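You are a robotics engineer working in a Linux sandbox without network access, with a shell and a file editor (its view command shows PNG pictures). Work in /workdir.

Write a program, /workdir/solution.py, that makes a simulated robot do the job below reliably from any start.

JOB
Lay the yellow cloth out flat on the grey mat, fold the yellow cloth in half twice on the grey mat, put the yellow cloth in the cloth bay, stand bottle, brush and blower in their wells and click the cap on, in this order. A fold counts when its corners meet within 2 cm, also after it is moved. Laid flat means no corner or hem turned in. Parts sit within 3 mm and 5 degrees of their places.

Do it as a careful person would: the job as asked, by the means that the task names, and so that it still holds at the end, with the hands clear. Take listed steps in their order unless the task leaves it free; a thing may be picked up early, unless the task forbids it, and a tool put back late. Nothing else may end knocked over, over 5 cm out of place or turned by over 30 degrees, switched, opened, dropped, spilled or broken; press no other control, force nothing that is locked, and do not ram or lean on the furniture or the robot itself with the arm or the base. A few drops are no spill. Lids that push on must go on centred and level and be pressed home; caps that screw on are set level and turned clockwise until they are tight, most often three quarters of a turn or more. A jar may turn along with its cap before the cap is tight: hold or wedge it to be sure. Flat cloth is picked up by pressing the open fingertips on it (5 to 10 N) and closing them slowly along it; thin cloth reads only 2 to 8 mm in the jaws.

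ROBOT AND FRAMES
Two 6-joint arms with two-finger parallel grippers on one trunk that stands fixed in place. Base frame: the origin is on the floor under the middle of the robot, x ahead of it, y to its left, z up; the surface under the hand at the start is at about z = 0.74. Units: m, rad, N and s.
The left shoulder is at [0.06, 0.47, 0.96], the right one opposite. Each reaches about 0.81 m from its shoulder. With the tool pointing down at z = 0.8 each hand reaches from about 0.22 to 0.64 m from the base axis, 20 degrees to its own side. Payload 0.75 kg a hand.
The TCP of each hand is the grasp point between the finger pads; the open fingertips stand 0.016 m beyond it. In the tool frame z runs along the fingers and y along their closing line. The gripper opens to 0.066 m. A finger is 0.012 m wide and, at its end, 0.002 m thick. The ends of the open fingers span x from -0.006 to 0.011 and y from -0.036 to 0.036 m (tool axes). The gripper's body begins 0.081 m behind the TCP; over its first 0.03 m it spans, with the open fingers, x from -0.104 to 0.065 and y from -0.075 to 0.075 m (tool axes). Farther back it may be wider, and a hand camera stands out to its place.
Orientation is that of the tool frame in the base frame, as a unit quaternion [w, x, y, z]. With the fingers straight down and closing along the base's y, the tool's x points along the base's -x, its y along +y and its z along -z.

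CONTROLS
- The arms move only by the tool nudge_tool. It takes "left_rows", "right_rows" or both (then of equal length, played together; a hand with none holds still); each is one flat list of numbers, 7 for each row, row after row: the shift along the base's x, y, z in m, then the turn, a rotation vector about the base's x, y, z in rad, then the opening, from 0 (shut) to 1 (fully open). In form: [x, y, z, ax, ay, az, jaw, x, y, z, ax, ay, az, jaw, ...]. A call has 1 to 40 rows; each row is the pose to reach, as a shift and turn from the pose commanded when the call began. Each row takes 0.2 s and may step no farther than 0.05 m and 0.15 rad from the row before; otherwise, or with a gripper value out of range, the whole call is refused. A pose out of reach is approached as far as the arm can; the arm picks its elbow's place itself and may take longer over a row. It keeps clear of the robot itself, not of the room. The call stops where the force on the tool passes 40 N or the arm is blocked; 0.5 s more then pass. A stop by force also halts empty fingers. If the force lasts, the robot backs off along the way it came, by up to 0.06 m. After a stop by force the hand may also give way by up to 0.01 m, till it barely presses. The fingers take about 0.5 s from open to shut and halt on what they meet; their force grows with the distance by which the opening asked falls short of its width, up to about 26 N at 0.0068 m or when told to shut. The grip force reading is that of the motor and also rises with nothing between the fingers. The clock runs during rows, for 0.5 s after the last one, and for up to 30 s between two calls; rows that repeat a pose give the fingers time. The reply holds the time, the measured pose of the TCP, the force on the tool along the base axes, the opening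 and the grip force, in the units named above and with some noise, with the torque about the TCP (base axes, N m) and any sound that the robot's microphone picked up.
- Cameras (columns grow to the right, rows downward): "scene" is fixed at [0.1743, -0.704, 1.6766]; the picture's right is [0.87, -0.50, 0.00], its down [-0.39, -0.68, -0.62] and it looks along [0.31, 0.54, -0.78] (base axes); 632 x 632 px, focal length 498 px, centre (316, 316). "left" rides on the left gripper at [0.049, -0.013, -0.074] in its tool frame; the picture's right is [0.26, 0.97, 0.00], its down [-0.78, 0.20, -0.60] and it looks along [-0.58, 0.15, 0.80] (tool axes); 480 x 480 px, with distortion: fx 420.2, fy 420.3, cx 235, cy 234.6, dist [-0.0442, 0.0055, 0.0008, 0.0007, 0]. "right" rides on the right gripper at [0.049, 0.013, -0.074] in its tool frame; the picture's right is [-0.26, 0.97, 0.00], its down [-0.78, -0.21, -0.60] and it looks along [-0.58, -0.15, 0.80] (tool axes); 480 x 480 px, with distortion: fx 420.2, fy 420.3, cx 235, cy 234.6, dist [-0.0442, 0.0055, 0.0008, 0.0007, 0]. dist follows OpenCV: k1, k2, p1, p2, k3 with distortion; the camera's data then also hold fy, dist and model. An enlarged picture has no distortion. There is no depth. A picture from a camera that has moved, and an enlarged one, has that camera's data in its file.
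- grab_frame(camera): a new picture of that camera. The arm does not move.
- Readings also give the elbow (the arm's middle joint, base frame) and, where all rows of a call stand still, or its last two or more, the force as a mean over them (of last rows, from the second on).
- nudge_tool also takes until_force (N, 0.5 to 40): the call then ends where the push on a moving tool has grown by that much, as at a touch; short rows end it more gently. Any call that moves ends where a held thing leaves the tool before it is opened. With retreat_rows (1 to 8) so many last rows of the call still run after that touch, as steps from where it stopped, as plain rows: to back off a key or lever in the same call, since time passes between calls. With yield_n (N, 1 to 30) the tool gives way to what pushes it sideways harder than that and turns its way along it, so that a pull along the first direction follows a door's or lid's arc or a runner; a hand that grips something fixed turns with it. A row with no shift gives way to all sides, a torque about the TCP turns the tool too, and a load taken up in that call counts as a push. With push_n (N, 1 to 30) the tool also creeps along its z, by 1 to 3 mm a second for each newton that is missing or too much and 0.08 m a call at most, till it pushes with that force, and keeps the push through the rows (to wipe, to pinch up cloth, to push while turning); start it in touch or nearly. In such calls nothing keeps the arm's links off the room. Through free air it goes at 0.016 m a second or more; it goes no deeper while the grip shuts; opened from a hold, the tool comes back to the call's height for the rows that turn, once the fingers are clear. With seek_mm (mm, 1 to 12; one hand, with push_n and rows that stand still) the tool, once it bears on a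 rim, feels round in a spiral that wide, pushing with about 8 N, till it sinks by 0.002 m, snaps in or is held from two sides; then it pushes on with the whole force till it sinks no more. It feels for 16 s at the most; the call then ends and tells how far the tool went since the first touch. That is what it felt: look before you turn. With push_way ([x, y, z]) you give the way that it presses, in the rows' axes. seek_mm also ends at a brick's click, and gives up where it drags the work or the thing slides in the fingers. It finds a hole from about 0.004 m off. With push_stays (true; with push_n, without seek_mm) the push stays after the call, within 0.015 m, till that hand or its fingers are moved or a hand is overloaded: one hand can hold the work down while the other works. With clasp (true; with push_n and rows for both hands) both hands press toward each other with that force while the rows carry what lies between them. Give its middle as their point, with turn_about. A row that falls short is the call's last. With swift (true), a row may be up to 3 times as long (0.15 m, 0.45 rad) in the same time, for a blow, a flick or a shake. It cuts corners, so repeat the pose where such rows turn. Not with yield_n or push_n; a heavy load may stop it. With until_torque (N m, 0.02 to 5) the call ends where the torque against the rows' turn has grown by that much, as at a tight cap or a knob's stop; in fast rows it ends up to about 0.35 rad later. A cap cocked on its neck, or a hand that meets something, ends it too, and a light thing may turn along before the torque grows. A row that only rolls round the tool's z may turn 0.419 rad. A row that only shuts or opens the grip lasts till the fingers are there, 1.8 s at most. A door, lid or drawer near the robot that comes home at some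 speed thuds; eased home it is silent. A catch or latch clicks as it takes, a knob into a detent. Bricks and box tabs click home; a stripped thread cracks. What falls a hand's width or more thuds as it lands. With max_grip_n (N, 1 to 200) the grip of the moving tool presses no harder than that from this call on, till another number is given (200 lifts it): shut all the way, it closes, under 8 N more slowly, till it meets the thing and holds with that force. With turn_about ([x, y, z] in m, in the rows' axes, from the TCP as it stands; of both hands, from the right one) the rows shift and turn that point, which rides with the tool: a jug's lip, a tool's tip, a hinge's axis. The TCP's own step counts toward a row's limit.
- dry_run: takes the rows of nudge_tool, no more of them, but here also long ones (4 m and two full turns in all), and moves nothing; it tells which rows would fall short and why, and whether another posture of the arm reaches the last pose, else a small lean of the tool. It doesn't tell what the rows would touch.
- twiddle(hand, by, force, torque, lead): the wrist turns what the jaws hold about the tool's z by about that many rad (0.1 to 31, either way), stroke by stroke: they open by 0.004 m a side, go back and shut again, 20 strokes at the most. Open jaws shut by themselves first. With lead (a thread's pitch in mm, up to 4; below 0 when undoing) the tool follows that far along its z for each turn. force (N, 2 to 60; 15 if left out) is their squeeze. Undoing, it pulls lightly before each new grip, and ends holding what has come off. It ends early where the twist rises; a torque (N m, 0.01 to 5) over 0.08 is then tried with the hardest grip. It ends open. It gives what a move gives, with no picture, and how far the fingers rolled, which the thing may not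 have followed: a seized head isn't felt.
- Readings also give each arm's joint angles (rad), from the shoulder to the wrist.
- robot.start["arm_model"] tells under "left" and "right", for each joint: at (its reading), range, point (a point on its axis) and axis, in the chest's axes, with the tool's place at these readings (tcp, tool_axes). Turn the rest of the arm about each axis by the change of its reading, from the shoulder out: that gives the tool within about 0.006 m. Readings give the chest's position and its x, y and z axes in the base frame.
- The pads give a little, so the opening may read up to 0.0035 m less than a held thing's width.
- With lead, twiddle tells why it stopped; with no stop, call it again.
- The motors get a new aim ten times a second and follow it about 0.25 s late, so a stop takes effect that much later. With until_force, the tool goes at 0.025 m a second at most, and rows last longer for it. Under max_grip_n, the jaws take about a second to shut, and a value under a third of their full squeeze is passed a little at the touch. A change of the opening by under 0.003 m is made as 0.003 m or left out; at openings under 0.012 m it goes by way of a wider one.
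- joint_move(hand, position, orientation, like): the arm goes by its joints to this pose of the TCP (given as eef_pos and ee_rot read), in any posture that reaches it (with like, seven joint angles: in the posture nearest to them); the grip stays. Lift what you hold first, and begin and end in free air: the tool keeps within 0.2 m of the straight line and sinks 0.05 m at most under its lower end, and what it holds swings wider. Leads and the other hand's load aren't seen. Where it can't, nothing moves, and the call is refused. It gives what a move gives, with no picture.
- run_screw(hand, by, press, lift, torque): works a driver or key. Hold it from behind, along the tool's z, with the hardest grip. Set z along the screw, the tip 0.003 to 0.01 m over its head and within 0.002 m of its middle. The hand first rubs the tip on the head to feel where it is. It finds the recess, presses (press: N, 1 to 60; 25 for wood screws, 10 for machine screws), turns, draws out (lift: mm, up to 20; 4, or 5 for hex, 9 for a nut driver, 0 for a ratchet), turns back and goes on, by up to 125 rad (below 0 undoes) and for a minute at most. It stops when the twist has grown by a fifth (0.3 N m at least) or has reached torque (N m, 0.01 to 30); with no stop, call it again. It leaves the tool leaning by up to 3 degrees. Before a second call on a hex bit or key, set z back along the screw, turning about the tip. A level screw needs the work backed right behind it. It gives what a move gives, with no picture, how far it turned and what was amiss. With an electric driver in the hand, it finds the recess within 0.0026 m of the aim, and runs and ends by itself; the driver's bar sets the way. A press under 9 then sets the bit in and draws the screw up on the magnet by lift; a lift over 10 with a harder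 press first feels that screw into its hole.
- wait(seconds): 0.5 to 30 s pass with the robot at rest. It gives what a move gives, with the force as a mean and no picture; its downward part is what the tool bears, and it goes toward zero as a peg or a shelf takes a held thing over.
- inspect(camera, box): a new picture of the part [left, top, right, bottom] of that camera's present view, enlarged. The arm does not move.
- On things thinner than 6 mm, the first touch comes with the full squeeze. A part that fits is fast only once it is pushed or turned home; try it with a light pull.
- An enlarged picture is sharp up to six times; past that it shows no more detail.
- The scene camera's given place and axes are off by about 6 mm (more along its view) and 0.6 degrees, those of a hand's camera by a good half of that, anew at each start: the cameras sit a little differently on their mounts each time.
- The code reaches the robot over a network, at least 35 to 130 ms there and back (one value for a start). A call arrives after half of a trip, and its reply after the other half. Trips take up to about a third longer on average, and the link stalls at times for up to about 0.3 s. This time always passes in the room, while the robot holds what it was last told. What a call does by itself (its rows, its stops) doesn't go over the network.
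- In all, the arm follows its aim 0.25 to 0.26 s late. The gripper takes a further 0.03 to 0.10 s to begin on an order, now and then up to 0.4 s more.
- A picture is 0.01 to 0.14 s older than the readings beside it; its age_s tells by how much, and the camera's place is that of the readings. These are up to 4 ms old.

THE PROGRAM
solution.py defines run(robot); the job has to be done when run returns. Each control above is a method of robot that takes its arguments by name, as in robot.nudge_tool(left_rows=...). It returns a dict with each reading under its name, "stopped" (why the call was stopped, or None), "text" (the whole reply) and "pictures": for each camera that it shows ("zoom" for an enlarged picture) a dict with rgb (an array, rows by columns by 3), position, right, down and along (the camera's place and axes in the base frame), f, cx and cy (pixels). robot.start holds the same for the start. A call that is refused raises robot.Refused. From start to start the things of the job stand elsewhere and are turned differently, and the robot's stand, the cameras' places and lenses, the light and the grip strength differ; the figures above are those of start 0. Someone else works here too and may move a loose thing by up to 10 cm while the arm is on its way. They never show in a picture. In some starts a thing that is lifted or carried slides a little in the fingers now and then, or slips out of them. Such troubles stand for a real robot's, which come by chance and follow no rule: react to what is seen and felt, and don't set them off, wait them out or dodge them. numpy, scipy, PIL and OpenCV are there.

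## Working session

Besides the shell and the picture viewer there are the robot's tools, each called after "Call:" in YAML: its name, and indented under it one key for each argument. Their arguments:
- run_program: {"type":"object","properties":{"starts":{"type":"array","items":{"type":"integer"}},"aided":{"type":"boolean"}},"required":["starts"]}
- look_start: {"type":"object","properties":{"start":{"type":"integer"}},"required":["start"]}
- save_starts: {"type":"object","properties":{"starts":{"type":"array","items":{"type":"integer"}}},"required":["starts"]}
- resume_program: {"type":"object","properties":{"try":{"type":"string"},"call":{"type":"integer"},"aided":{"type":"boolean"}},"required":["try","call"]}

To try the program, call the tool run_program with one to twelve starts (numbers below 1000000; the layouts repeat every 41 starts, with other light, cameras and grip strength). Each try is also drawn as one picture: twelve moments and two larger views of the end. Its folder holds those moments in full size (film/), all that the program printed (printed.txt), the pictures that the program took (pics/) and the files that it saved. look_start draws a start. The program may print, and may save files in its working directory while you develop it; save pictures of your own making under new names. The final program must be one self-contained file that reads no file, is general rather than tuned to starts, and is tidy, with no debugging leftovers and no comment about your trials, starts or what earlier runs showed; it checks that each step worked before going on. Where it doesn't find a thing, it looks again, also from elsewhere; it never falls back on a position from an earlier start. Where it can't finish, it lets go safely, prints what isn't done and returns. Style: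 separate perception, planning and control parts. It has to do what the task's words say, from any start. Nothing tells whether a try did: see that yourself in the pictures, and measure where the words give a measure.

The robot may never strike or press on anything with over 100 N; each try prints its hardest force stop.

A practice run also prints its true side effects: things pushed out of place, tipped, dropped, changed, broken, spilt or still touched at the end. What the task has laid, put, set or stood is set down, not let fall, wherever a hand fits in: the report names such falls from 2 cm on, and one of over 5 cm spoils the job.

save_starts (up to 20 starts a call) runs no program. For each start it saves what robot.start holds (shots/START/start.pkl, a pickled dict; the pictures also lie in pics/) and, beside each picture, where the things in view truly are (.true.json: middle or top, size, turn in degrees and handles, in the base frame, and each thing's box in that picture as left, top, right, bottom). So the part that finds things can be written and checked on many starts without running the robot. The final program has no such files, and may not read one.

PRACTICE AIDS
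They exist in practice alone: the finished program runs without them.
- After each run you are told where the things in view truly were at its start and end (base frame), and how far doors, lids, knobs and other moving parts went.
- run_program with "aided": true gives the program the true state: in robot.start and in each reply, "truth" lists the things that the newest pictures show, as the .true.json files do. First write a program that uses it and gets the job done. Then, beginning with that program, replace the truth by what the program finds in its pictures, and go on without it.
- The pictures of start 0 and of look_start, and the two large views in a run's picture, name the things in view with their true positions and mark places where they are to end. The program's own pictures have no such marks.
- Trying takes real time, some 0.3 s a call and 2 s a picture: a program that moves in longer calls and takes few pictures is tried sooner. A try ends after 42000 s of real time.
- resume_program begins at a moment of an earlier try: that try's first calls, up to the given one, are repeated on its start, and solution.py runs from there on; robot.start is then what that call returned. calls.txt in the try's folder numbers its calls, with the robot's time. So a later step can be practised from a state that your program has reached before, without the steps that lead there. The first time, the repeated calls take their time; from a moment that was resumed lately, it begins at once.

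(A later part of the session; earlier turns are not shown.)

```bash
cd /workdir; cat src/l_plan_cloth.py
```

```text
# ======================================================================================================
# Planning: holding and laying the cloth
# ======================================================================================================
LEANS = np.array([LEVEL] + [size * heading(k * np.pi / 6) for size in np.arange(0.08, 1.15, 0.08) for k in range(12)])


class Hold:
    """Where the fingertips are, the bearing that the hand faces, and the level vector that its fingers lean to."""

    def __init__(self, tip, facing, lean=LEVEL):
        self.tip, self.facing, self.lean = np.asarray(tip, float), facing, lean
        turn = rot_exp(np.cross(lean, UP)) @ tool_turn(facing)
        self.pose = Pose(self.tip - turn @ TIP, turn)

    @staticmethod
    def of(hand, pose):
        level = at_height(pose.r[:, 2], 0)
        lean = unit(level) * np.arctan2(norm(level), -pose.r[2, 2])
        home = bearing(pose.p - SHOULDER[hand])
        facing = bearing(-rot_exp(np.cross(UP, lean)) @ pose.r[:, 0])
        return Hold(pose(TIP), home + wrap(facing - home), lean)

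    def at(self, tip, lean=None):
        return Hold(tip, self.facing, self.lean if lean is None else lean)

    def towards(self, other, t):
        return Hold(*(a + t * (b - a) for a, b in zip((self.tip, self.facing, self.lean), (other.tip, other.facing, other.lean))))


def plan_pinch(room, hand, point, facing, slop=0.0, turn=0.0, joints=None, both_ways=True):
    """A hold with both fingertips level at the point, and its cost; None if there is none.

    The hand faces `facing` or its opposite within `slop`, and must be able to turn by `turn` afterwards."""
    home, options = bearing(point - SHOULDER[hand]), []
    for flip in (0, np.pi) if both_ways else (0,):
        for off in 0.15 * np.arange(-int(slop / 0.15), int(slop / 0.15) + 1):
            roll = wrap(facing + flip + off - home)
            twist = 0.12 * (abs(roll) + abs(roll + turn)) + 2 * max(0, abs(roll) - 2.2, abs(roll + turn) - 2.2)
            options += [(2 * abs(off) + abs(tilt) + twist, home + roll, tilt) for tilt in np.arange(-0.6, 0.85, 0.1)]
    for cost, facing, tilt in sorted(options):
        hold = Hold(point, facing, tilt * heading(facing))
        if all(room.admits(hand, pose, 0.045, 0.008, joints) is not None for pose in (hold.pose, hover_over(hold))):
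            return hold, cost
    return None


def hover_over(hold):
    return hold.pose.shifted(-0.05 * hold.pose.r[:, 2])


def plan_tip_pinch(room, hand, tip, turn=0.0, joints=None):
    """Pinch a tip from its two sides: a ridge that runs out to a corner does not curl it."""
    return plan_pinch(room, hand, tip.point - tip.depth * tip.out, bearing(tip.out), 0.95, turn, joints)


def plan_fold_pinches(room, points, turn, flips=(0, np.pi)):
    """Holds at two points that close across the line between them, leaned apart as far as the arms need."""
    inward = {hand: SIDE[hand] * unit(points["left"] - points["right"]) for hand in HANDS}
    options = {hand: [] for hand in HANDS}
    for hand, point in points.items():
        home = bearing(point - SHOULDER[hand])
        for roll in (wrap(bearing(inward[hand]) + flip - home) for flip in flips):
            twist = 0.12 * (abs(roll) + abs(roll + turn)) + 2 * max(0, abs(roll) - 2.4, abs(roll + turn) - 2.2)
            for lean in np.arange(-0.2, 0.95, 0.1):
                hold = Hold(point, home + roll, lean * inward[hand])
                ends = [room.admits(hand, pose, 0.04, 0.008) for pose in (hold.pose, hover_over(hold))]
                if all(q is not None for q in ends):
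                    options[hand].append((twist + (2 if hand == "left" else 1) * (abs(lean) + lean ** 2), hold, ends[0]))
    for left, right in sorted(product(*options.values()), key=lambda pair: pair[0][0] + pair[1][0]):
        if room.arms_apart({"left": left[2], "right": right[2]}) >= ARM_GAP + 0.015:
            return {"left": left[1], "right": right[1]}
    raise Failed("the cloth is out of reach")


def clear_hold(room, hand, hold, last=LEVEL, joints=None):
    """The hold, leaned no more than reach and clearance need; with the added lean and the joint readings."""
    for extra in LEANS[np.argsort(norm(LEANS) + 0.5 * norm(LEANS - last))]:
        leaned = hold.at(hold.tip, hold.lean + extra)
        q = room.admits(hand, leaned.pose, 0.022, 0.008, joints)
        if q is not None:
            return leaned, extra, q
    raise Failed(f"the {hand} hand cannot hold the cloth there")


def blend(first, last, t):
    """Holds on the way between two stages; two hands swing round their middle."""
    holds = {hand: first[hand].towards(hold, t) for hand, hold in last.items()}
    if len(holds) == 1:
        return holds
    a, b, now = (at_height(stage["left"].tip - stage["right"].tip, 0) for stage in (first, last, holds))
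    line = heading(bearing(a) + t * wrap(bearing(b) - bearing(a))) * ((1 - t) * norm(a) + t * norm(b))
    return {hand: hold.at(hold.tip - SIDE[hand] * (line - now) / 2) for hand, hold in holds.items()}


def plan_carry(room, joints, stages):
    """Poses that take the hands from their joint readings through stages of holds."""
    last = {hand: Hold.of(hand, room.calibration.arm[hand].tool(joints[hand])) for hand in stages[0]}
    poses, extras = {hand: [] for hand in last}, {hand: LEVEL for hand in last}
    for stage in stages:
        steps = 1 + int(max(max(norm(hold.tip - last[hand].tip) / 0.04, abs(hold.facing - last[hand].facing) / 0.25)
                            for hand, hold in stage.items()))
        for t in np.arange(1, steps + 1) / steps:
            holds = blend(last, stage, t)
            middle = np.mean([hold.tip for hold in holds.values()], 0)
            for apart in np.arange(0, 0.9, 0.12):
                found = {hand: clear_hold(room, hand, hold.at(hold.tip, hold.lean + apart * unit(at_height(middle - hold.tip, 0))),
                                          extras[hand], joints if len(holds) == 1 else None) for hand, hold in holds.items()}
                if len(holds) == 1 or room.arms_apart({hand: found[hand][2] for hand in HANDS}) >= ARM_GAP:
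                    break
            for hand, (hold, extras[hand], _) in found.items():
                poses[hand].append(hold.pose)
        last = stage
    return poses


def lay_stages(ends, way, length, travel, trail, fullness=1.6):
    """Stages that lay cloth, hanging `length` below the fingertips, along `way` and keep it taut meanwhile.

    Towards the end the fingers lean back at the cloth by `trail`."""
    angles = np.linspace(0, np.pi / 2, 9)
    curve = [(0.0, 1 + 0.03 / length)] + [(0.06 + 0.94 * np.sin(a) ** (2 / fullness), abs(np.cos(a)) ** (2 / fullness)) for a in angles]
    return [{hand: end.at(end.tip - travel * (1 - along) * way + high * length * UP, end.lean - trail * max(0, 1 - high) * way)
             for hand, end in ends.items()} for along, high in curve]


def can_hold(room, holds):
    try:
        return all(clear_hold(room, hand, hold) for hand, hold in holds.items())
    except Failed:
        return False


def edge_turn(tips):
    """The turn that brings the edge between the hands' tips across the robot."""
    return wrap(np.pi / 2 - bearing(tips["left"].point - tips["right"].point))


def freshness(tip, worn, turned=False):
    """Corners that were just held are pleated, or folded if the cloth was turned over, and better left to hang."""
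    return 1.0 if all(norm(tip.point - point) > 0.06 for point in worn) else 0.3 if turned else 0.75 if tip.square else 0.45


def edge_candidates(outline, worn, turned):
    """Pairs of tips, each with how likely they end one edge of the cloth and are good to hold."""
    pairs = []
    for a, b in permutations(outline.tips, 2):
        edge, span = outline.between(a, b), norm(b.point - a.point)
        if (0.23 if outline.area < 0.45 * CLOTH_SIDE ** 2 else 0.17) < span < 0.345 and len(edge) * outline.CELL < 1.5 * span:
            bulge = np.abs((edge - a.point) @ np.cross(unit(b.point - a.point), UP)).max()
            ends = np.prod([tip.score * (1 + 0.3 * tip.square) * freshness(tip, worn, turned) for tip in (a, b)])
            pairs.append((ends * np.clip((span - 0.05) / 0.24, 0, 1) * np.exp(-(bulge / 0.055) ** 2), a, b))
    return [pair for pair in pairs if pair[0] > 0.07]


def first_corner(room, outline, worn):
    """The hand and the tip to draw a heap out by. Of an untouched heap, the tip that sticks out most at its near side."""
    options = []
    for tip, hand in product(outline.tips, HANDS):
        plan = plan_tip_pinch(room, hand, tip)
        if plan and worn:
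            options.append((tip.score * freshness(tip, worn) * np.exp(-0.3 * plan[1]) * (1.3 if hand == "right" else 1), hand, tip))
        elif plan:
            sticks_out = (tip.point - outline.centre) @ heading(2.8)
            options.append((np.sqrt(tip.score) * np.exp(sticks_out / 0.04) * (1.3 if hand == "left" else 1), hand, tip))
    if not options:
        raise Failed("no corner of the cloth is in reach")
    return max(options, key=lambda option: option[0])[1:]


def second_corner(room, outline, held, joints, hung):
    """The tip for the left hand, while the right holds cloth that trails from it; or None.

    The end of the near hem is preferred. Once the cloth has hung, its farthest point is a corner for certain."""
    held, options = at_height(held, TABLE), []
    farthest = outline.tip_near(outline.points[norm(outline.points - held).argmax()])
    for tip in outline.tips + [farthest] if hung else [outline.tip_towards(heading(2.65))]:
        apart = norm(tip.point - held)
        plan = apart > 0.13 and plan_tip_pinch(room, "left", tip, 0.0, joints)
        if plan:
            worth = np.sqrt(tip.score) * np.exp(-(max(0, apart - 0.27) / 0.06) ** 2) * np.interp((tip.point - held)[0], [0.04, 0.12], [1, 0.35])
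            options.append(((max(worth, 0.55) if tip is farthest or not hung else worth) * np.exp(-0.3 * plan[1]), tip))
    return max((option for option in options if option[0] > 0.03), key=lambda option: option[0], default=(0, None))[1]


def apex_candidates(outline, ends):
    """With two opposite corners lying at `ends`: each of them with the point that lies farthest off their line."""
    offsets = (outline.points - ends[0]) @ np.cross(unit(ends[1] - ends[0]), UP)
    ends = [outline.tip_near(end) for end in ends]
    apexes = [outline.tip_near(outline.points[k]) for k in (offsets.argmin(), offsets.argmax()) if abs(offsets[k]) > 0.06]
    return [(abs(offsets[apex.index]) * (0.5 + apex.score) * (0.5 + end.score), apex, end)
            for apex in apexes for end in ends if 0.15 < norm(apex.point - end.point) < 0.345]


def leads_ahead(left, right, centre):
    """Whether the edge between two points is the cloth's far one, once it is turned across the robot."""
    return np.cross(left - right, centre - right)[2] > 0


def choose_pair(room, candidates, centre):
    """The best of the pairs of tips that the hands can take, by hand; or None. A near edge gives the longer lays."""
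    best = (0.0, None)
    for quality, a, b in sorted(candidates, key=lambda pair: -pair[0]):
        for tips in ({"left": a, "right": b}, {"left": b, "right": a}):
            turn = edge_turn(tips)
            worth = quality * (0.62 if leads_ahead(tips["left"].point, tips["right"].point, centre) else 1)
            if abs(turn) < 2.0 and worth > best[0]:
                plans = [plan_tip_pinch(room, hand, tip, turn) for hand, tip in tips.items()]
                if None not in plans and room.arms_apart({hand: room.calibration.arm[hand].joints(plan[0].pose)
                                                          for hand, plan in zip(tips, plans)}) > ARM_GAP:
                    value = worth * np.exp(-0.12 * (abs(turn) + plans[0][1] + plans[1][1]))
                    best = max(best, (value, tips), key=lambda option: option[0])
    return best[1]


def side_candidates(outline, square, worn, turned):
    """The ends of each side of a cloth that lies about square, with how good they are to hold."""
    tips = [outline.tip_near(outline.points[norm(outline.points - corner).argmin()]) for corner in square.corners]
    worth = [np.exp(-norm(tip.point - corner) / 0.035) * freshness(tip, worn, turned) for tip, corner in zip(tips, square.corners)]
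    return [(worth[k - 1] * worth[k], tips[k - 1], tips[k]) for k in range(4)]


def plan_stroke(room, hand, start, end, leaning=LEVEL):
    """Holds for the shut fingertips at both ends of a stroke, leaned about as asked; or None."""
    home = bearing(start - SHOULDER[hand])
    facing = home + wrap(bearing(end - start) + np.pi / 2 - home, np.pi)
    for lean in leaning + LEANS[norm(LEANS + leaning) < 0.9]:
        first, last = Hold(start, facing, lean), Hold(end, facing, lean)
        if all(room.admits(hand, pose, 0.0, 0.005) is not None for hold in (last, first) for pose in (hold.pose, hover_over(hold))):
            return first, last
    return None


def plan_pin(room, hand, points, leaning):
    """A hold for the shut fingertips to keep the cloth down with, at the first of the points in reach; or None."""
    strokes = (plan_stroke(room, hand, point, point + 1e-4 * LEFTWARD, leaning) for point in points)
    return next((stroke[0] for stroke in strokes if stroke), None)


def stroke_start(outline, square, corner):
    """Where a fingertip has a firm hold on the cloth beside a corner."""
    return outline.points[norm(outline.points - square.corners[corner]).argmin()] - 0.028 * square.outward(16 * corner)


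def plan_drag(room, outline, square, middle):
    """Strokes beside the two leading corners that draw the cloth ahead or back, until it lies squared up at `middle`."""
    mat, way, strokes = room.calibration.mat, np.sign((middle - square.pose.p)[0]), {}
    for hand, corner in zip(HANDS, (2, 1) if way > 0 else (3, 0)):
        start = stroke_start(outline, square, corner)
        end = middle + mat.r @ ([way * CLOTH_SIDE / 2, -SIDE[hand] * (CLOTH_SIDE / 2 + 0.001), 0] + square.pose.r.T @ (start - square.corners[corner]))
        options = (plan_stroke(room, hand, start - inset * AHEAD, end - inset * AHEAD) for inset in way * np.arange(0, 0.06, 0.006))
        strokes[hand] = next((stroke for stroke in options if stroke), None)
    if None in strokes.values():
        raise Failed("the cloth's corners are out of reach")
    return strokes


def plan_unskew(room, outline, square, skew):
    """Strokes that draw two opposite corners apart, so far as to take this much skew out of the cloth."""
    length, strokes = CLOTH_SIDE * abs(skew) / np.sqrt(8), {}
    for hand, corner in zip(HANDS, (3, 1) if skew > 0 else (2, 0)):
        start, out = stroke_start(outline, square, corner), square.outward(16 * corner)
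        options = (plan_stroke(room, hand, start - inset * AHEAD, start + length * out - inset * AHEAD) for inset in np.arange(0, 0.08, 0.008))
        strokes[hand] = next((stroke for stroke in options if stroke), None)
    if None in strokes.values():
        raise Failed("the cloth's corners are out of reach")
    return strokes


class Clamp:
    """A hand that comes from the side, for a grip on the cloth's two faces.

    The fingers lean by `lean` to the bearing `azimuth`; with `roll` at a quarter turn, one is over the other."""

    def __init__(self, tip, azimuth, lean, roll):
        self.tip, self.azimuth, self.lean, self.roll = tip, azimuth, lean, roll
        self.pose = Hold(tip, azimuth + roll, lean * heading(azimuth)).pose

    @staticmethod
    def of(hand, pose):
        hold = Hold.of(hand, pose)
        return Clamp(hold.tip, bearing(hold.lean), norm(hold.lean), wrap(hold.facing - bearing(hold.lean)))


class Scoop:
    """The way of a clamp's lower fingertip in under an edge, near the end of a strip that runs along `way`."""

    def __init__(self, edge, inward, way, opening, depth, lean=0.8, slant=0.15):
        self.edge, self.inward, self.way, self.opening, self.depth = edge, inward, way, opening, depth
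        self.lean, self.slant, self.along = lean, slant, np.cos(slant) * inward - np.sin(slant) * way

    def pose(self, depth, height):
        """With the lower fingertip so far inside the edge, and so high over the table."""
        upper = np.cos(self.lean) * self.along + np.sin(self.lean) * UP
        tip = at_height(self.edge + depth * self.inward, TABLE + height) + (self.opening / 2 + 0.002) * upper
        return Clamp(tip, bearing(self.along), self.lean, np.sign(np.cross(self.inward, self.way)[2]) * np.pi / 2).pose

    @property
    def hover(self):
        return self.pose(-0.025, 0.035)


def plan_scoop(room, hand, *place):
    """The scoop with the first lean and slant that the arm can make."""
    for slant, lean in product((0.15, 0.0, 0.3, -0.15, -0.3), (0.8, 0.7)):
        scoop = Scoop(*place, lean, slant)
        if all(room.admits(hand, pose, scoop.opening, 0.0) is not None
               for pose in (scoop.pose(-0.016, 0.003), scoop.pose(scoop.depth, 0.003), scoop.hover)):
            return scoop
    raise Failed("the cloth's edge is out of reach")


def plan_lean_over(room, hand, tip, scoop):
    """The pose of a clamp like that of a scoop, with its fingertips at a point; leaned as far as the arm can."""
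    for lean, slant in product((0.8, 0.7, 0.6), (0.0, 0.15, -0.15, 0.3, -0.3)):
        pose = Clamp(tip, bearing(np.cos(slant) * scoop.inward - np.sin(slant) * scoop.way), lean,
                     np.sign(np.cross(scoop.inward, scoop.way)[2]) * np.pi / 2).pose
        if room.admits(hand, pose, 0.004, 0.0) is not None:
            return pose
    raise Failed("the cloth's edge is out of reach")


def flip_poses(first, last, count=16):
    """Poses on a high arc from one clamp to another, rolling over on the way."""
    poses = []
    for t in np.arange(1, count + 1) / count:
        cosine, sine = np.cos(np.pi * t), abs(np.sin(np.pi * t))
        along, high = 0.5 - 0.5 * np.sign(cosine) * abs(cosine) ** 1.54, sine ** 1.54
        rolled = 0.5 + 0.5 * np.sign(2 * t - 1) * abs(2 * t - 1) ** 1.3
        poses.append(Clamp(first.tip + along * (last.tip - first.tip) + (0.5 * high * norm(last.tip - first.tip) + 0.006 * sine) * UP,
                           first.azimuth + along * wrap(last.azimuth - first.azimuth),
                           first.lean + t * (last.lean - first.lean) + 0.3 * high, first.roll + rolled * (last.roll - first.roll)).pose)
    return poses


def plan_flip(room, hand, q, tip, scoop):
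    """Poses that take a clamp from the joint readings q to `tip` and turn it over, as fully as the arm can; or None."""
    arm = room.calibration.arm[hand]
    first = Clamp.of(hand, arm.tool(q))
    options = product(np.arange(-0.1, 0.75, 0.1), (0.75, 0.85, 0.95, 1.05), np.arange(0, 0.75, 0.1))
    for slant, lean, short in sorted(options, key=lambda how: abs(how[0] - scoop.slant) + 0.5 * abs(how[1] - 0.85) + 0.8 * how[2]):
        last = Clamp(tip, bearing(np.cos(slant) * scoop.inward + np.sin(slant) * scoop.way), lean,
                     first.roll + np.sign(first.roll) * (np.pi - short))
        end = arm.joints(last.pose)
        if end is None or abs(end[5]) > 2.85 or arm.joints(last.pose.shifted(0.015 * unit(at_height(tip - SHOULDER[hand], 0)))) is None:
            continue
        if room.clearance(hand, end, 0.02) > 0.003:
            poses = flip_poses(first, last)
            path = straight_path(arm, q, poses)
            if path is not None and min(room.clearance(hand, step, 0.003) for step in path[::2]) > 0:
                return poses
    return None


def plan_edge_pinch(room, hand, edge, inward, opening):
    """A hold with one fingertip on the table before a thick edge, and the other on top of the cloth."""
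    home = bearing(edge - SHOULDER[hand])
    facing = home + wrap(bearing(inward) + np.pi / 2 - home, np.pi)
    for tilt in sorted(np.arange(-0.5, 0.7, 0.1), key=abs):
        hold = Hold(edge + (opening / 2 - 0.008) * inward + 0.003 * UP, facing, (0.02 + 0.006 / opening) * inward + tilt * heading(facing))
        if all(room.admits(hand, pose, opening, 0.005) is not None for pose in (hold.pose.shifted(0.03 * inward), hover_over(hold), hold.pose)):
            return hold
    raise Failed("the cloth's edge is out of reach")


def room_ahead(room, ys, gap):
    """How far ahead cloth may come at these places across the robot, with a gap to the leaflet."""
    normal, foot = room.leaflet.r[:, 0], room.leaflet.p
    return min(foot[0] - (gap + (y - foot[1]) * normal[1]) / normal[0] for y in ys)


def cloth_place(room, way):
    """The farthest (way 1) or nearest (-1) place for the flat cloth's middle: on the mat, and where both hands reach."""
    mat = room.calibration.mat
    y = mat.p[1] + np.clip(0.3 * (-0.055 - mat.p[1]), -0.022, 0.022)
    reached = SHOULDER["left"][0] + np.sqrt(0.69 ** 2 - (SHOULDER["left"][1] - y - CLOTH_SIDE / 2 + 0.02) ** 2) + 0.03
    far = min(mat.p[0] + 0.03, max(mat.p[0] - 0.022, reached - CLOTH_SIDE / 2),
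              room_ahead(room, y + CLOTH_SIDE / 2 * np.array([1, -1]), 0.018) - CLOTH_SIDE / 2)
    return np.array([max(far, mat.p[0] - 0.029) if way > 0 else mat.p[0] - 0.034, y, TABLE])


def lay_places(room, way):
    """Where the middle between the hands may end a lay along `way`, with the length of their way there; the best first."""
    mat = room.calibration.mat
    if way[0] < 0:
        y, x = cloth_place(room, -1)[1], max(mat.p[0] - 0.185, 0.258)
        return [(np.array([x, y, 0]), min(0.34, room_ahead(room, (y - 0.15, y + 0.15), 0.01) - x))]
    y = np.clip(-0.04, mat.p[1] - 0.03, mat.p[1] + 0.045)
    return [(np.array([x, y, 0]), x - 0.262) for x in min(0.605, room_ahead(room, (y - 0.15, y + 0.15), 0.04)) - np.arange(0, 0.08, 0.015)]


def draw_goal(room, square, way, length):
    """Where to draw the cloth to; for a draw of this length back towards the robot it may leave the mat."""
    goal = cloth_place(room, way)
    if way < 0:
        goal[0] = max(min(goal[0], square.pose.p[0] - length), goal[0] - 0.028, 0.392)
    return goal


def strip_place(room):
    """Where the middle of the first fold is to lie, for the strip to be on the mat and both its ends in reach."""
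    mat = room.calibration.mat
    y = min(-0.125, mat.p[1] + 0.048)
    x = min(0.44, room_ahead(room, (y, y + CLOTH_SIDE / 2), 0.035) - CLOTH_SIDE / 2)
    return np.array([max(x, mat.p[0] - 0.04, 0.405), y, TABLE])


def stow_stages(room, hold):
    """Stages that draw the folded cloth, closed corner first, over the case's wall and turn it square in the bay.

    Its closed edges meet the wall at a slant and ride up on it, and its open edges trail."""
    case = room.case
    start, passed = case.inv()(hold.tip), (max(room.leaflet.p[1] - LEAFLET_HALF, case.p[1] + BAY_HALF), hold.tip[1] + 0.1)
    far = np.clip(room_ahead(room, passed, 0.125) - case.p[0], 0.02, 0.055)
    way = [(0.45 * start[0] + 0.55 * far, 0.7 * start[1] + 0.042, -0.015, 1.3, 0.8), (far, 0.37 * start[1] + 0.088, -0.005, 1.7, 0.8),
           (far, 0.14, 0.012, 1.6, 0.75), (0.5 * far + 0.025, 0.06, 0.012, 1.5, 0.7), (0.014, 0.005, 0.008, 1.0, 0.6), (-0.046, -0.044, -0.012, 0.8, 0.4)]
    yaw, roll = bearing(case.r[:, 0]), hold.facing - bearing(hold.lean)
    return [{"right": Hold(case([x, y, CASE_TOP + z]), yaw + azimuth + roll, lean * heading(yaw + azimuth))} for x, y, z, azimuth, lean in way]
```

```bash
cd /workdir; cat src/d_cloth.py; cat dev/t_down3.py
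```

```text
# ======================================================================================================
# Perception: the leaflet and the cloth
# ======================================================================================================
def ground_grid(corner, shape, cell, z):
    return at_height(np.asarray(corner) + cell * np.stack(np.indices(shape), -1), z)


def top_view(view, ground, arms):
    """The colours that a picture has at these points, and where it shows them unhidden by the robot."""
    pixels = view.project(ground)
    clear = view.shows(ground, 2) & (sample(robot_mask(view, arms).astype(np.float32), pixels) < 0.01)
    return sample(view.colours(), pixels), clear


def is_yellow(colours):
    red, blue = colours[..., 0], colours[..., 1]
    return (blue < -0.36) & (red > -0.08) & (red < 0.45)


def side_offset(view, corner, way, outward):
    """How far outside of a far corner the cloth's side runs, if any of it shows between the fingers; or None."""
    along, out = np.meshgrid(np.arange(-0.03, 0.02, 0.001), np.arange(-0.03, 0.03, 0.001))
    ground = at_height(corner + along[..., None] * way + out[..., None] * outward, TABLE + 0.005)
    cloth = ndimage.binary_opening(is_yellow(sample(view.colours(), view.project(ground))) & view.shows(ground, 2))
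    return np.percentile(np.where(cloth, out, -1).max(0)[cloth.any(0)], 80) if cloth.sum() > 30 else None


def find_leaflet(views, calibration):
    """The frame at the middle of the leaflet's foot, with x into the leaflet; None if it is not seen."""
    cell, corner, shape = 0.005, np.array([-0.05, -0.6]), (120, 240)
    ground = calibration.mat(ground_grid(corner, shape, cell, TABLE))
    white, seen = np.zeros(shape, np.float32), np.zeros(shape, np.float32)
    for view in views:
        colours, clear = top_view(view, ground, calibration.arm)
        table = table_colour(colours[clear])
        if table is not None:
            red, blue, light = (colours - table).transpose(2, 0, 1)
            white += clear & (red > 0.1) & (blue < -0.1) & (blue > -0.6) & (light > 0.05)
            seen += clear
    white /= np.maximum(seen, 1)
    local = ground_grid(-cell * np.array([20, 52]), (41, 105), cell, 0.0)
    best = (0.25, None)
    for yaw in np.radians(np.arange(-24, 25, 1.0)):
        x, y = (local @ rot_z(yaw))[..., :2].transpose(2, 0, 1)
        pattern = np.where((x > -0.02) & (x < 0.015) & (np.abs(y) < LEAFLET_HALF + 0.03), -1.0, 0.0)
        pattern[(x > 0) & (x < 0.015) & (np.abs(y) < LEAFLET_HALF)] = 1
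        scores = cv2.matchTemplate(white, pattern.astype(np.float32), cv2.TM_CCORR) / (pattern > 0).sum()
        if scores.max() > best[0]:
            index = np.array(np.unravel_index(scores.argmax(), scores.shape))
            best = (scores.max(), calibration.mat @ Pose(at_height(corner + cell * (index + [20, 52]), 0.0), rot_z(yaw)))
    return best[1]


class Tip:
    """A point where the cloth's outline turns sharply; `angles` are taken over 12, 30 and 70 mm of the outline."""

    def __init__(self, index, point, out, angles):
        self.index, self.point, self.out, self.angles = index, point, out, angles
        near, middle, far = np.degrees(angles)
        self.square = near < 125 and abs(middle - 90) < 22 and far > 65
        sharp = np.clip((150 - near) / 45, 0.1, 1)
        self.score = sharp * np.clip((135 - middle) / 35, 0.05, 1) * np.clip((150 - far) / 50, 0.2, 1)
        self.depth = np.interp(middle, [50, 80], [0.014, 0.018])  # how far in it is pinched, and with what opening
        self.opening = np.clip(2 * self.depth * np.tan(min(angles[1], 2.0) / 2) + 0.016, 0.028, 0.046)


class Outline:
    """The cloth's outline on a level plane: what is yellow in every picture that shows it."""
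    CELL, CORNER, SHAPE = 0.002, np.array([0.17, -0.75]), (360, 720)

    def __init__(self, views, calibration, z=TABLE + 0.002, detail=None):
        """With `detail`, only the surroundings of that point are traced, on a finer grid."""
        if detail is not None:
            self.CELL, self.CORNER, self.SHAPE = 0.0005, detail[:2] - 0.04, (160, 160)
        ground = ground_grid(self.CORNER, self.SHAPE, self.CELL, z)
        on_table = calibration.mat.inv()(ground)[..., 0] > -MAT_HALF - 0.022
        seen, cloth, vivid = np.zeros(self.SHAPE, bool), on_table, np.zeros(self.SHAPE, bool)
        for view in views:
            colours, clear = top_view(view, ground, calibration.arm)
            yellow = is_yellow(colours)
            seen, cloth, vivid = seen | clear, cloth & (yellow | ~clear), vivid | (clear & yellow & (colours[..., 1] < -0.7))
        labels, count = ndimage.label(ndimage.binary_closing(cloth & seen))
        sizes = ndimage.sum(vivid, labels, np.arange(1, count + 1))
        self.found = count > 0 and sizes.max() > 25
        if not self.found:
            return
        self.mask = ndimage.binary_fill_holes(labels == sizes.argmax() + 1)
        self.area = self.mask.sum() * self.CELL ** 2
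        self.centre = ground[self.mask].mean(0)
        contours = cv2.findContours(self.mask.astype(np.uint8), cv2.RETR_EXTERNAL, cv2.CHAIN_APPROX_NONE)[0]
        cells = max(contours, key=len)[:, 0, ::-1]
        rim = ndimage.gaussian_filter1d(cells.astype(float), 0.8, axis=0, mode="wrap")
        lengths = np.r_[0, np.cumsum(norm(np.diff(np.vstack([rim, rim[:1]]), axis=0)))]
        rim = resample(np.vstack([rim, rim[:1]]), np.interp(np.arange(0, lengths[-1], 1.0), lengths, np.arange(len(lengths))))
        self.known = ~ndimage.binary_dilation(~seen, iterations=3)[tuple(np.round(rim).astype(int).T)]
        self.points = at_height(self.CORNER + self.CELL * rim, TABLE)
        self.angles = [self.inner_angles(reach) for reach in (0.012, 0.03, 0.07)]
        self.tips = self.find_tips()

    def inner_angles(self, reach):
        steps = int(round(reach / self.CELL))
        back, on = (unit(np.roll(self.points, s, 0) - self.points) for s in (steps, -steps))
        return np.arctan2(np.cross(on, back)[:, 2], (on * back).sum(1)) % (2 * np.pi), back, on

    def tip_at(self, index):
        _, back, on = self.angles[1]
        return Tip(index, self.points[index], -unit(back[index] + on[index]), [angles[0][index] for angles in self.angles])

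    def find_tips(self):
        near, middle, _ = (angles[0] for angles in self.angles)
        turn = near + 0.5 * middle
        clear = ndimage.minimum_filter1d(self.known, 7, mode="wrap")
        peaks = (turn == ndimage.minimum_filter1d(turn, 17, mode="wrap")) & (near < 2.55) & (middle < 2.6) & clear
        return [self.tip_at(index) for index in np.flatnonzero(peaks)]

    def tip_near(self, point):
        """The best tip near a point, or else the nearest place on the outline."""
        near = [tip for tip in self.tips if norm(tip.point - at_height(point, TABLE)) < 0.04]
        return max(near, key=lambda tip: tip.score) if near else self.tip_at(norm(self.points - point).argmin())

    def tip_towards(self, way):
        return self.tip_near(self.points[(self.points @ way).argmax()])

    def gaps(self):
        """The middle of each stretch of the outline that no picture showed, the longest first."""
        labels, count = ndimage.label(~self.known)
        stretches = sorted((self.points[labels == k + 1] for k in range(count)), key=len, reverse=True)
        return [stretch.mean(0) for stretch in stretches if len(stretch) > 4]

    def offset(self, point, outward, reach=0.02):
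        """How far outside of a point the outline runs, over `reach` to each side of it; None if it is not seen there."""
        offsets = (self.points[self.known] - point if self.found else np.zeros((0, 3))) @ np.column_stack([outward, np.cross(UP, outward)])
        near = (np.abs(offsets) < [0.028, reach]).all(1)
        return np.median(offsets[near, 0]) if near.sum() > 0.5 * reach / self.CELL else None

    def corner(self, guess, a, b):
        """Where the edges that face the directions a and b meet, near a guess; None if they are not seen there."""
        offsets = [self.offset(guess - 0.03 * other, outward) for outward, other in ((a, b), (b, a))]
        return None if None in offsets else guess + offsets[0] * a + offsets[1] * b

    def bluntness(self, corner):
        """The sharpest angle near a corner; None if it is not all seen. A turned-in corner leaves two blunt ones."""
        near = norm(self.points - corner) < 0.024 if self.found else np.zeros(0, bool)
        return self.inner_angles(0.005)[0][near].min() if near.sum() > 20 and self.known[near].all() else None

    def overlap(self, earlier):
        """The share of what is seen of this outline that runs along an earlier one."""
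        if not self.found:
            return 0.0
        return np.mean(norm(self.points[self.known, None] - earlier.points).min(1) < 0.008) if self.known.any() else 1.0

    def between(self, a, b):
        """The outline from tip a to tip b, counter-clockwise."""
        return np.roll(self.points, -a.index, 0)[:(b.index - a.index) % len(self.points) + 1]


class Sheet:
    """Four straight edges fitted to an outline. Corners: near right, far right, far left, near left."""

    def __init__(self, outline):
        points = outline.points[outline.known]
        box = at_height(cv2.boxPoints(cv2.minAreaRect(points[:, :2].astype(np.float32))), TABLE)
        corners = box[np.argsort([bearing(corner - box.mean(0)) for corner in box])]
        for _ in range(3):
            starts, ways = corners, unit(np.roll(corners, -1, 0) - corners)
            offsets = np.einsum("nkj,kj->nk", points[:, None] - starts, np.cross(ways, UP))
            owner, lines = np.abs(offsets).argmin(1), []
            for k in range(4):
                side = points[owner == k] if (owner == k).sum() > 5 else np.roll(corners, -k, 0)[:2]
                vx, vy, x, y = cv2.fitLine((side[:, :2] * 1000).astype(np.float32), cv2.DIST_HUBER, 1.5, 0.01, 0.001)[:, 0]
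                lines.append(np.cross([x / 1000, y / 1000, 1], [vx, vy, 0]))
            meetings = np.cross(np.roll(lines, 1, 0), lines)
            if np.abs(meetings[:, 2]).min() > 0.5:
                corners = at_height(meetings[:, :2] / meetings[:, 2:], TABLE)
        self.corners, self.centre = corners, corners.mean(0)
        self.sides = norm(np.roll(corners, -1, 0) - corners)  # right, far, left, near
        self.across = unit(corners[2] + corners[3] - corners[0] - corners[1])
        self.ahead = np.cross(self.across, UP)
        self.ragged = np.abs(offsets).min(1).max()  # the outline's largest departure from the edges
        self.blunt = np.array([norm(points - corner).min() for corner in corners])  # what each corner lacks

    def excess(self, deep, wide):
        """How far the outline is from that of evenly folded cloth of this size."""
        return max(np.abs(self.sides - [deep, wide, deep, wide]).max(), 1.4 * self.ragged)


class Square:
    """What the whole cloth would cover, laid along as much of the outline as it can be; it may be a little skew.

    Corners: near right, far right, far left, near left. The rim has 16 places from each corner on."""

    def __init__(self, outline, trusted=np.zeros(3)):
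        """The edge that faces the direction `trusted` is preferred."""
        points, middles = outline.points[outline.known] - outline.centre, np.arange(-0.08, 0.08, 0.001)

        def two_edges(angle):
            along = points @ heading(angle) - middles[:, None]
            beyond = np.abs(along) - CLOTH_SIDE / 2 + 0.002
            scores = (np.exp(-(beyond / 0.005) ** 2) * (1 + 0.3 * np.sign(along) * (heading(angle) @ trusted))
                      - np.clip(beyond / 0.008 - 1, 0, 1)).sum(1)
            return scores.max(), angle, middles[scores.argmax()]
        yaw = max(np.radians(np.arange(-45, 45, 1.5)), key=lambda angle: two_edges(angle)[0] + two_edges(angle + np.pi / 2)[0])
        scores, angles, offsets = np.transpose([max(two_edges(yaw + quarter + more) for more in np.radians(np.arange(-5, 5.1, 0.25)))
                                                for quarter in (0, np.pi / 2)])
        self.support = scores.sum() * outline.CELL / (4 * CLOTH_SIDE)  # the share of its rim that the outline follows
        signs = np.array([[-1, -1], [1, -1], [1, 1], [-1, 1]])
        self.corners = outline.centre + at_height((offsets + CLOTH_SIDE / 2 * signs) @ np.linalg.inv([heading(a)[:2] for a in angles]).T, 0)
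        self.corners[:, 2] = TABLE
        self.pose = Pose(self.corners.mean(0), rot_z(angles.mean() - np.pi / 4))
        self.skew = angles[1] - angles[0] - np.pi / 2  # above zero, the near right and far left corners are too far apart
        self.rim = np.linspace(self.corners, np.roll(self.corners, -1, 0), 16, endpoint=False).transpose(1, 0, 2).reshape(-1, 3)
        self.lack = norm(self.rim[:, None] - outline.points).min(1)  # how far each place on the rim is from the cloth

    def faults(self, allowed):
        """The corners, and the worst place of each edge between them, where cloth is lacking."""
        edges = [first + 3 + self.lack[first + 3:first + 14].argmax() for first in (0, 16, 32, 48)]
        return ([place for place in (0, 16, 32, 48) if self.lack[place] > allowed + 0.001]
                + [place for place in edges if self.lack[place] > allowed and 3 < place % 16 < 13])

    def outward(self, place):
        corner = 16 * (place // 16)
        return unit((self.rim[place] if place == corner else self.rim[corner + 8]) - self.pose.p)
from t_down2 import *
def far_corner(view, guess, way, outward,z,p1,p2,w):
    along, out = np.meshgrid(np.arange(-0.03, 0.03, 0.001), np.arange(-0.02, 0.04, 0.001))
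    ground = at_height(guess + along[..., None] * way + out[..., None] * outward, TABLE + z)
    cloth = ndimage.binary_opening(is_yellow(sample(view.colours(), view.project(ground))) & view.shows(ground, 2))
    if cloth.sum()<30: return None
    side=np.percentile(np.where(cloth, out, -1).max(0)[cloth.any(0)], p1)
    cloth&=out>side-w
    return guess+side*outward+np.percentile(np.where(cloth, along, -1).max(1)[cloth.any(1)],p2)*way
for z,p1,p2,w in [(.005,70,50,.02),(.005,50,50,.015),(.008,70,50,.015),(.003,70,30,.012)]:
    E=[]
    for a in A:
        M=a['M']; f=a['ev']['far']; c=at_height(a['tip'],TABLE+.003)+M@[.02,.024,0]
        e=far_corner(a['down'],c,M[:,0],M[:,1],z,p1,p2,w); K=a['e2']['C']
        fin=(K[a['ev']['near']].mean(0)-K[f].mean(0))@M
        E.append(np.r_[((e-a['K'][1][f].mean(0))@M)[:2],(fin+(e-a['tip'])@M)[:2]]*1000)
    E=np.array(E); print(z,p1,p2,w,np.median(E,0).round(1),(1.48*np.median(np.abs(E-np.median(E,0)),0)).round(1),E.std(0).round(1))
    if z==.005 and p1==70:
        for k in range(4): print(E[:,k].round().astype(int))
```

```bash
cd /workdir/dev; python t_down3.py 2>&1 | tail -9; cat t_down2.py | head -30; cd ..; sed -n 250,300p src/n_cloth.py
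```

```text
[25 11 19 17 29 19 15 23  0 18 28 10  8 31 21 14 27 27 22 22 21 25 26 22 37 19 23]
[21 27 18 34 21 28 23 28 16 29 19 36 24 27 19 23 20 17 18 19 31 26 19 27 30 26 21]
0.005 50 50 0.015 [-0.2  2.2 22.  23. ] [2.2 2.6 4.6 6.2] [4.  4.2 7.3 5.3]
0.008 70 50 0.015 [-0.6  4.8 21.5 26. ] [1.3 3.7 5.3 5.9] [4.2 4.8 7.7 5.3]
Traceback (most recent call last):
  File "/workdir/dev/t_down3.py", line 16, in <module>
    E.append(np.r_[((e-a['K'][1][f].mean(0))@M)[:2],(fin+(e-a['tip'])@M)[:2]]*1000)
                     ~^~~~~~~~~~~~~~~~~~~~~
TypeError: unsupported operand type(s) for -: 'NoneType' and 'float'
import sys,re; sys.path.insert(0,'/workdir/dev')
from devrun import *
def uv(d):
    v=View.__new__(View); v.__dict__.update(d); v.pose=Pose(*v.pose); v.read=Pose(*v.read); return v
A=pickle.load(open('/workdir/dev/down.pkl','rb'))
for a in A:
    a['late'],a['down']=uv(a['late']),uv(a['down']); cal=Calibration(a['cal'][0][:3],a['cal'][0][3:]); cal.adopt(a['cal'][1]); a['cal']=cal
    o=Outline.__new__(Outline); o.points,o.known,o.found=a['ev']['points'],a['ev']['known'],True; a['o']=o; a['sh']=Sheet(o); a['M']=np.column_stack([a['sh'].ahead,a['sh'].across,UP])
    a['tip']=cal.arm['left'].tool(a['down'].joints['left'])(TIP)
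if __name__=='__main__':
    T=[]
    for a in A:
        V=a['down']; M=a['M']; f=a['ev']['far']; c=at_height(a['tip'],TABLE+.003)+M@[.02,.02,0]
        al,ac=np.meshgrid(np.arange(.04,-.04,-.00025),np.arange(.04,-.04,-.00025),indexing='ij'); g=c+al[...,None]*M[:,0]+ac[...,None]*M[:,1]
        px=V.project(g); im=cv2.remap(V.rgb,px[...,0].astype(np.float32),px[...,1].astype(np.float32),cv2.INTER_LINEAR)
        col,clear=top_view(V,g,a['cal'].arm); im[~clear]=im[~clear]//2+np.array([0,0,60],np.uint8)
        for k in f:
            q=(a['K'][1][k]-c)@M; cv2.circle(im,(int((.04-q[1])/.00025),int((.04-q[0])/.00025)),4,(255,0,0),1)
        T.append((im,a['run'].replace('start','')+' z'+str(r3(a['K'][1][f,2]-TABLE))))
        print(a['run'],'far moves late-down-out-end',*[r3((y[f].mean(0)-x[f].mean(0))@M[:,:2]) for x,y in zip(a['K'],a['K'][1:]+[a['e2']['C']])])
    montage([t[0] for t in T],'/tmp/a.png',7,260,[t[1] for t in T])
            candidates = []  # an untouched heap, or doubled cloth that would stay so between two hands
        else:
            candidates = edge_candidates(outline, self.worn, self.turned)
        tips, self.opposite = choose_pair(self.room, candidates, outline.centre), False
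        if tips is None:
            self.turned = False
            outline = self.take_from_heap(outline)
        else:
            self.pinch_tips(tips, edge_turn(tips))
        out = AHEAD if leads_ahead(self.rig.tip("left"), self.rig.tip("right"), outline.centre) else -AHEAD
        middle = cloth_place(self.room, -1)
        span = 0.305 - sum(0.014 if tip.square else 0.022 for tip in (tips or {}).values())
        if square is None or tips is None or self.span() < span - 0.02:
            span = self.stretch(np.array([middle[0], -0.02, 0]), out) - 0.008
            if span > 0.33:
                self.carry([self.corner_holds(np.array([middle[0], -0.02, 0]) + 0.04 * out, out, span, 0.012)])
                self.worn, self.opposite = [self.rig.tip(hand) - 0.015 * SIDE[hand] * LEFTWARD for hand in HANDS], True
                self.turned = False
                self.release(0.6)
                return
        self.turned = not self.turned
        way = -out if self.turned else out
        self.v = dict(flip=self.turned, away=way[0] > 0, span=span, **{hand[0]: tips is not None and tips[hand].square for hand in HANDS})
        for end, travel in lay_places(self.room, way):
            ends = self.corner_holds(end, out, span - 0.006, 0.016 if self.turned else 0.006)
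            if can_hold(self.room, ends):
                break
        self.lay(ends, way, 0.275 if self.turned else 0.285, travel, 0.3 * (way[0] < 0), 1.25, 0.15)
        self.worn = [end.tip + 0.01 * unit(way - SIDE[hand] * LEFTWARD) for hand, end in ends.items()]
        self.release(0.5)
        self.middle = at_height(end - 0.14 * way, TABLE)

    def stroke(self, strokes):
        """Press the shut fingertips down and slide them along."""
        rig = self.rig
        firsts, shut = {hand: first for hand, (first, _) in strokes.items()}, {hand: 0.0 for hand in strokes}
        self.approach(firsts, shut)
        self.touch(firsts, shut, 5.0)
        for _ in range(3):
            rig.glide({hand: [last.at(at_height(last.tip, rig.tip(hand)[2])).pose] for hand, (_, last) in strokes.items()},
                      0.05, push_n=5.0, push_way=[0, 0, -1])
            if all(norm((rig.tip(hand) - last.tip)[:2]) < 0.002 for hand, (_, last) in strokes.items()):
                break
        rig.glide({hand: [rig.tool(hand).shifted(0.015 * UP), hover_over(last)] for hand, (_, last) in strokes.items()}, 0.1)

    def draw(self, outline, square, middle):
        """Draw the cloth over the mat. That pulls out its pleats, and unrolls what is turned under at its trailing end."""
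        self.stroke(plan_drag(self.room, outline, square, middle))
        self.worn, self.middle = [point + middle - square.pose.p for point in self.worn], middle

    def unskew(self, outline, square, skew):
```

```bash
cd /workdir/dev; python t_down2.py > /dev/null; python - <<'E'
import cv2
im=cv2.imread('/tmp/a.png'); print(im.shape); cv2.imwrite('/tmp/a.png',cv2.resize(im,None,fx=.8,fy=.8,interpolation=cv2.INTER_AREA))
E
```

```text
(1040, 1820, 3)
```

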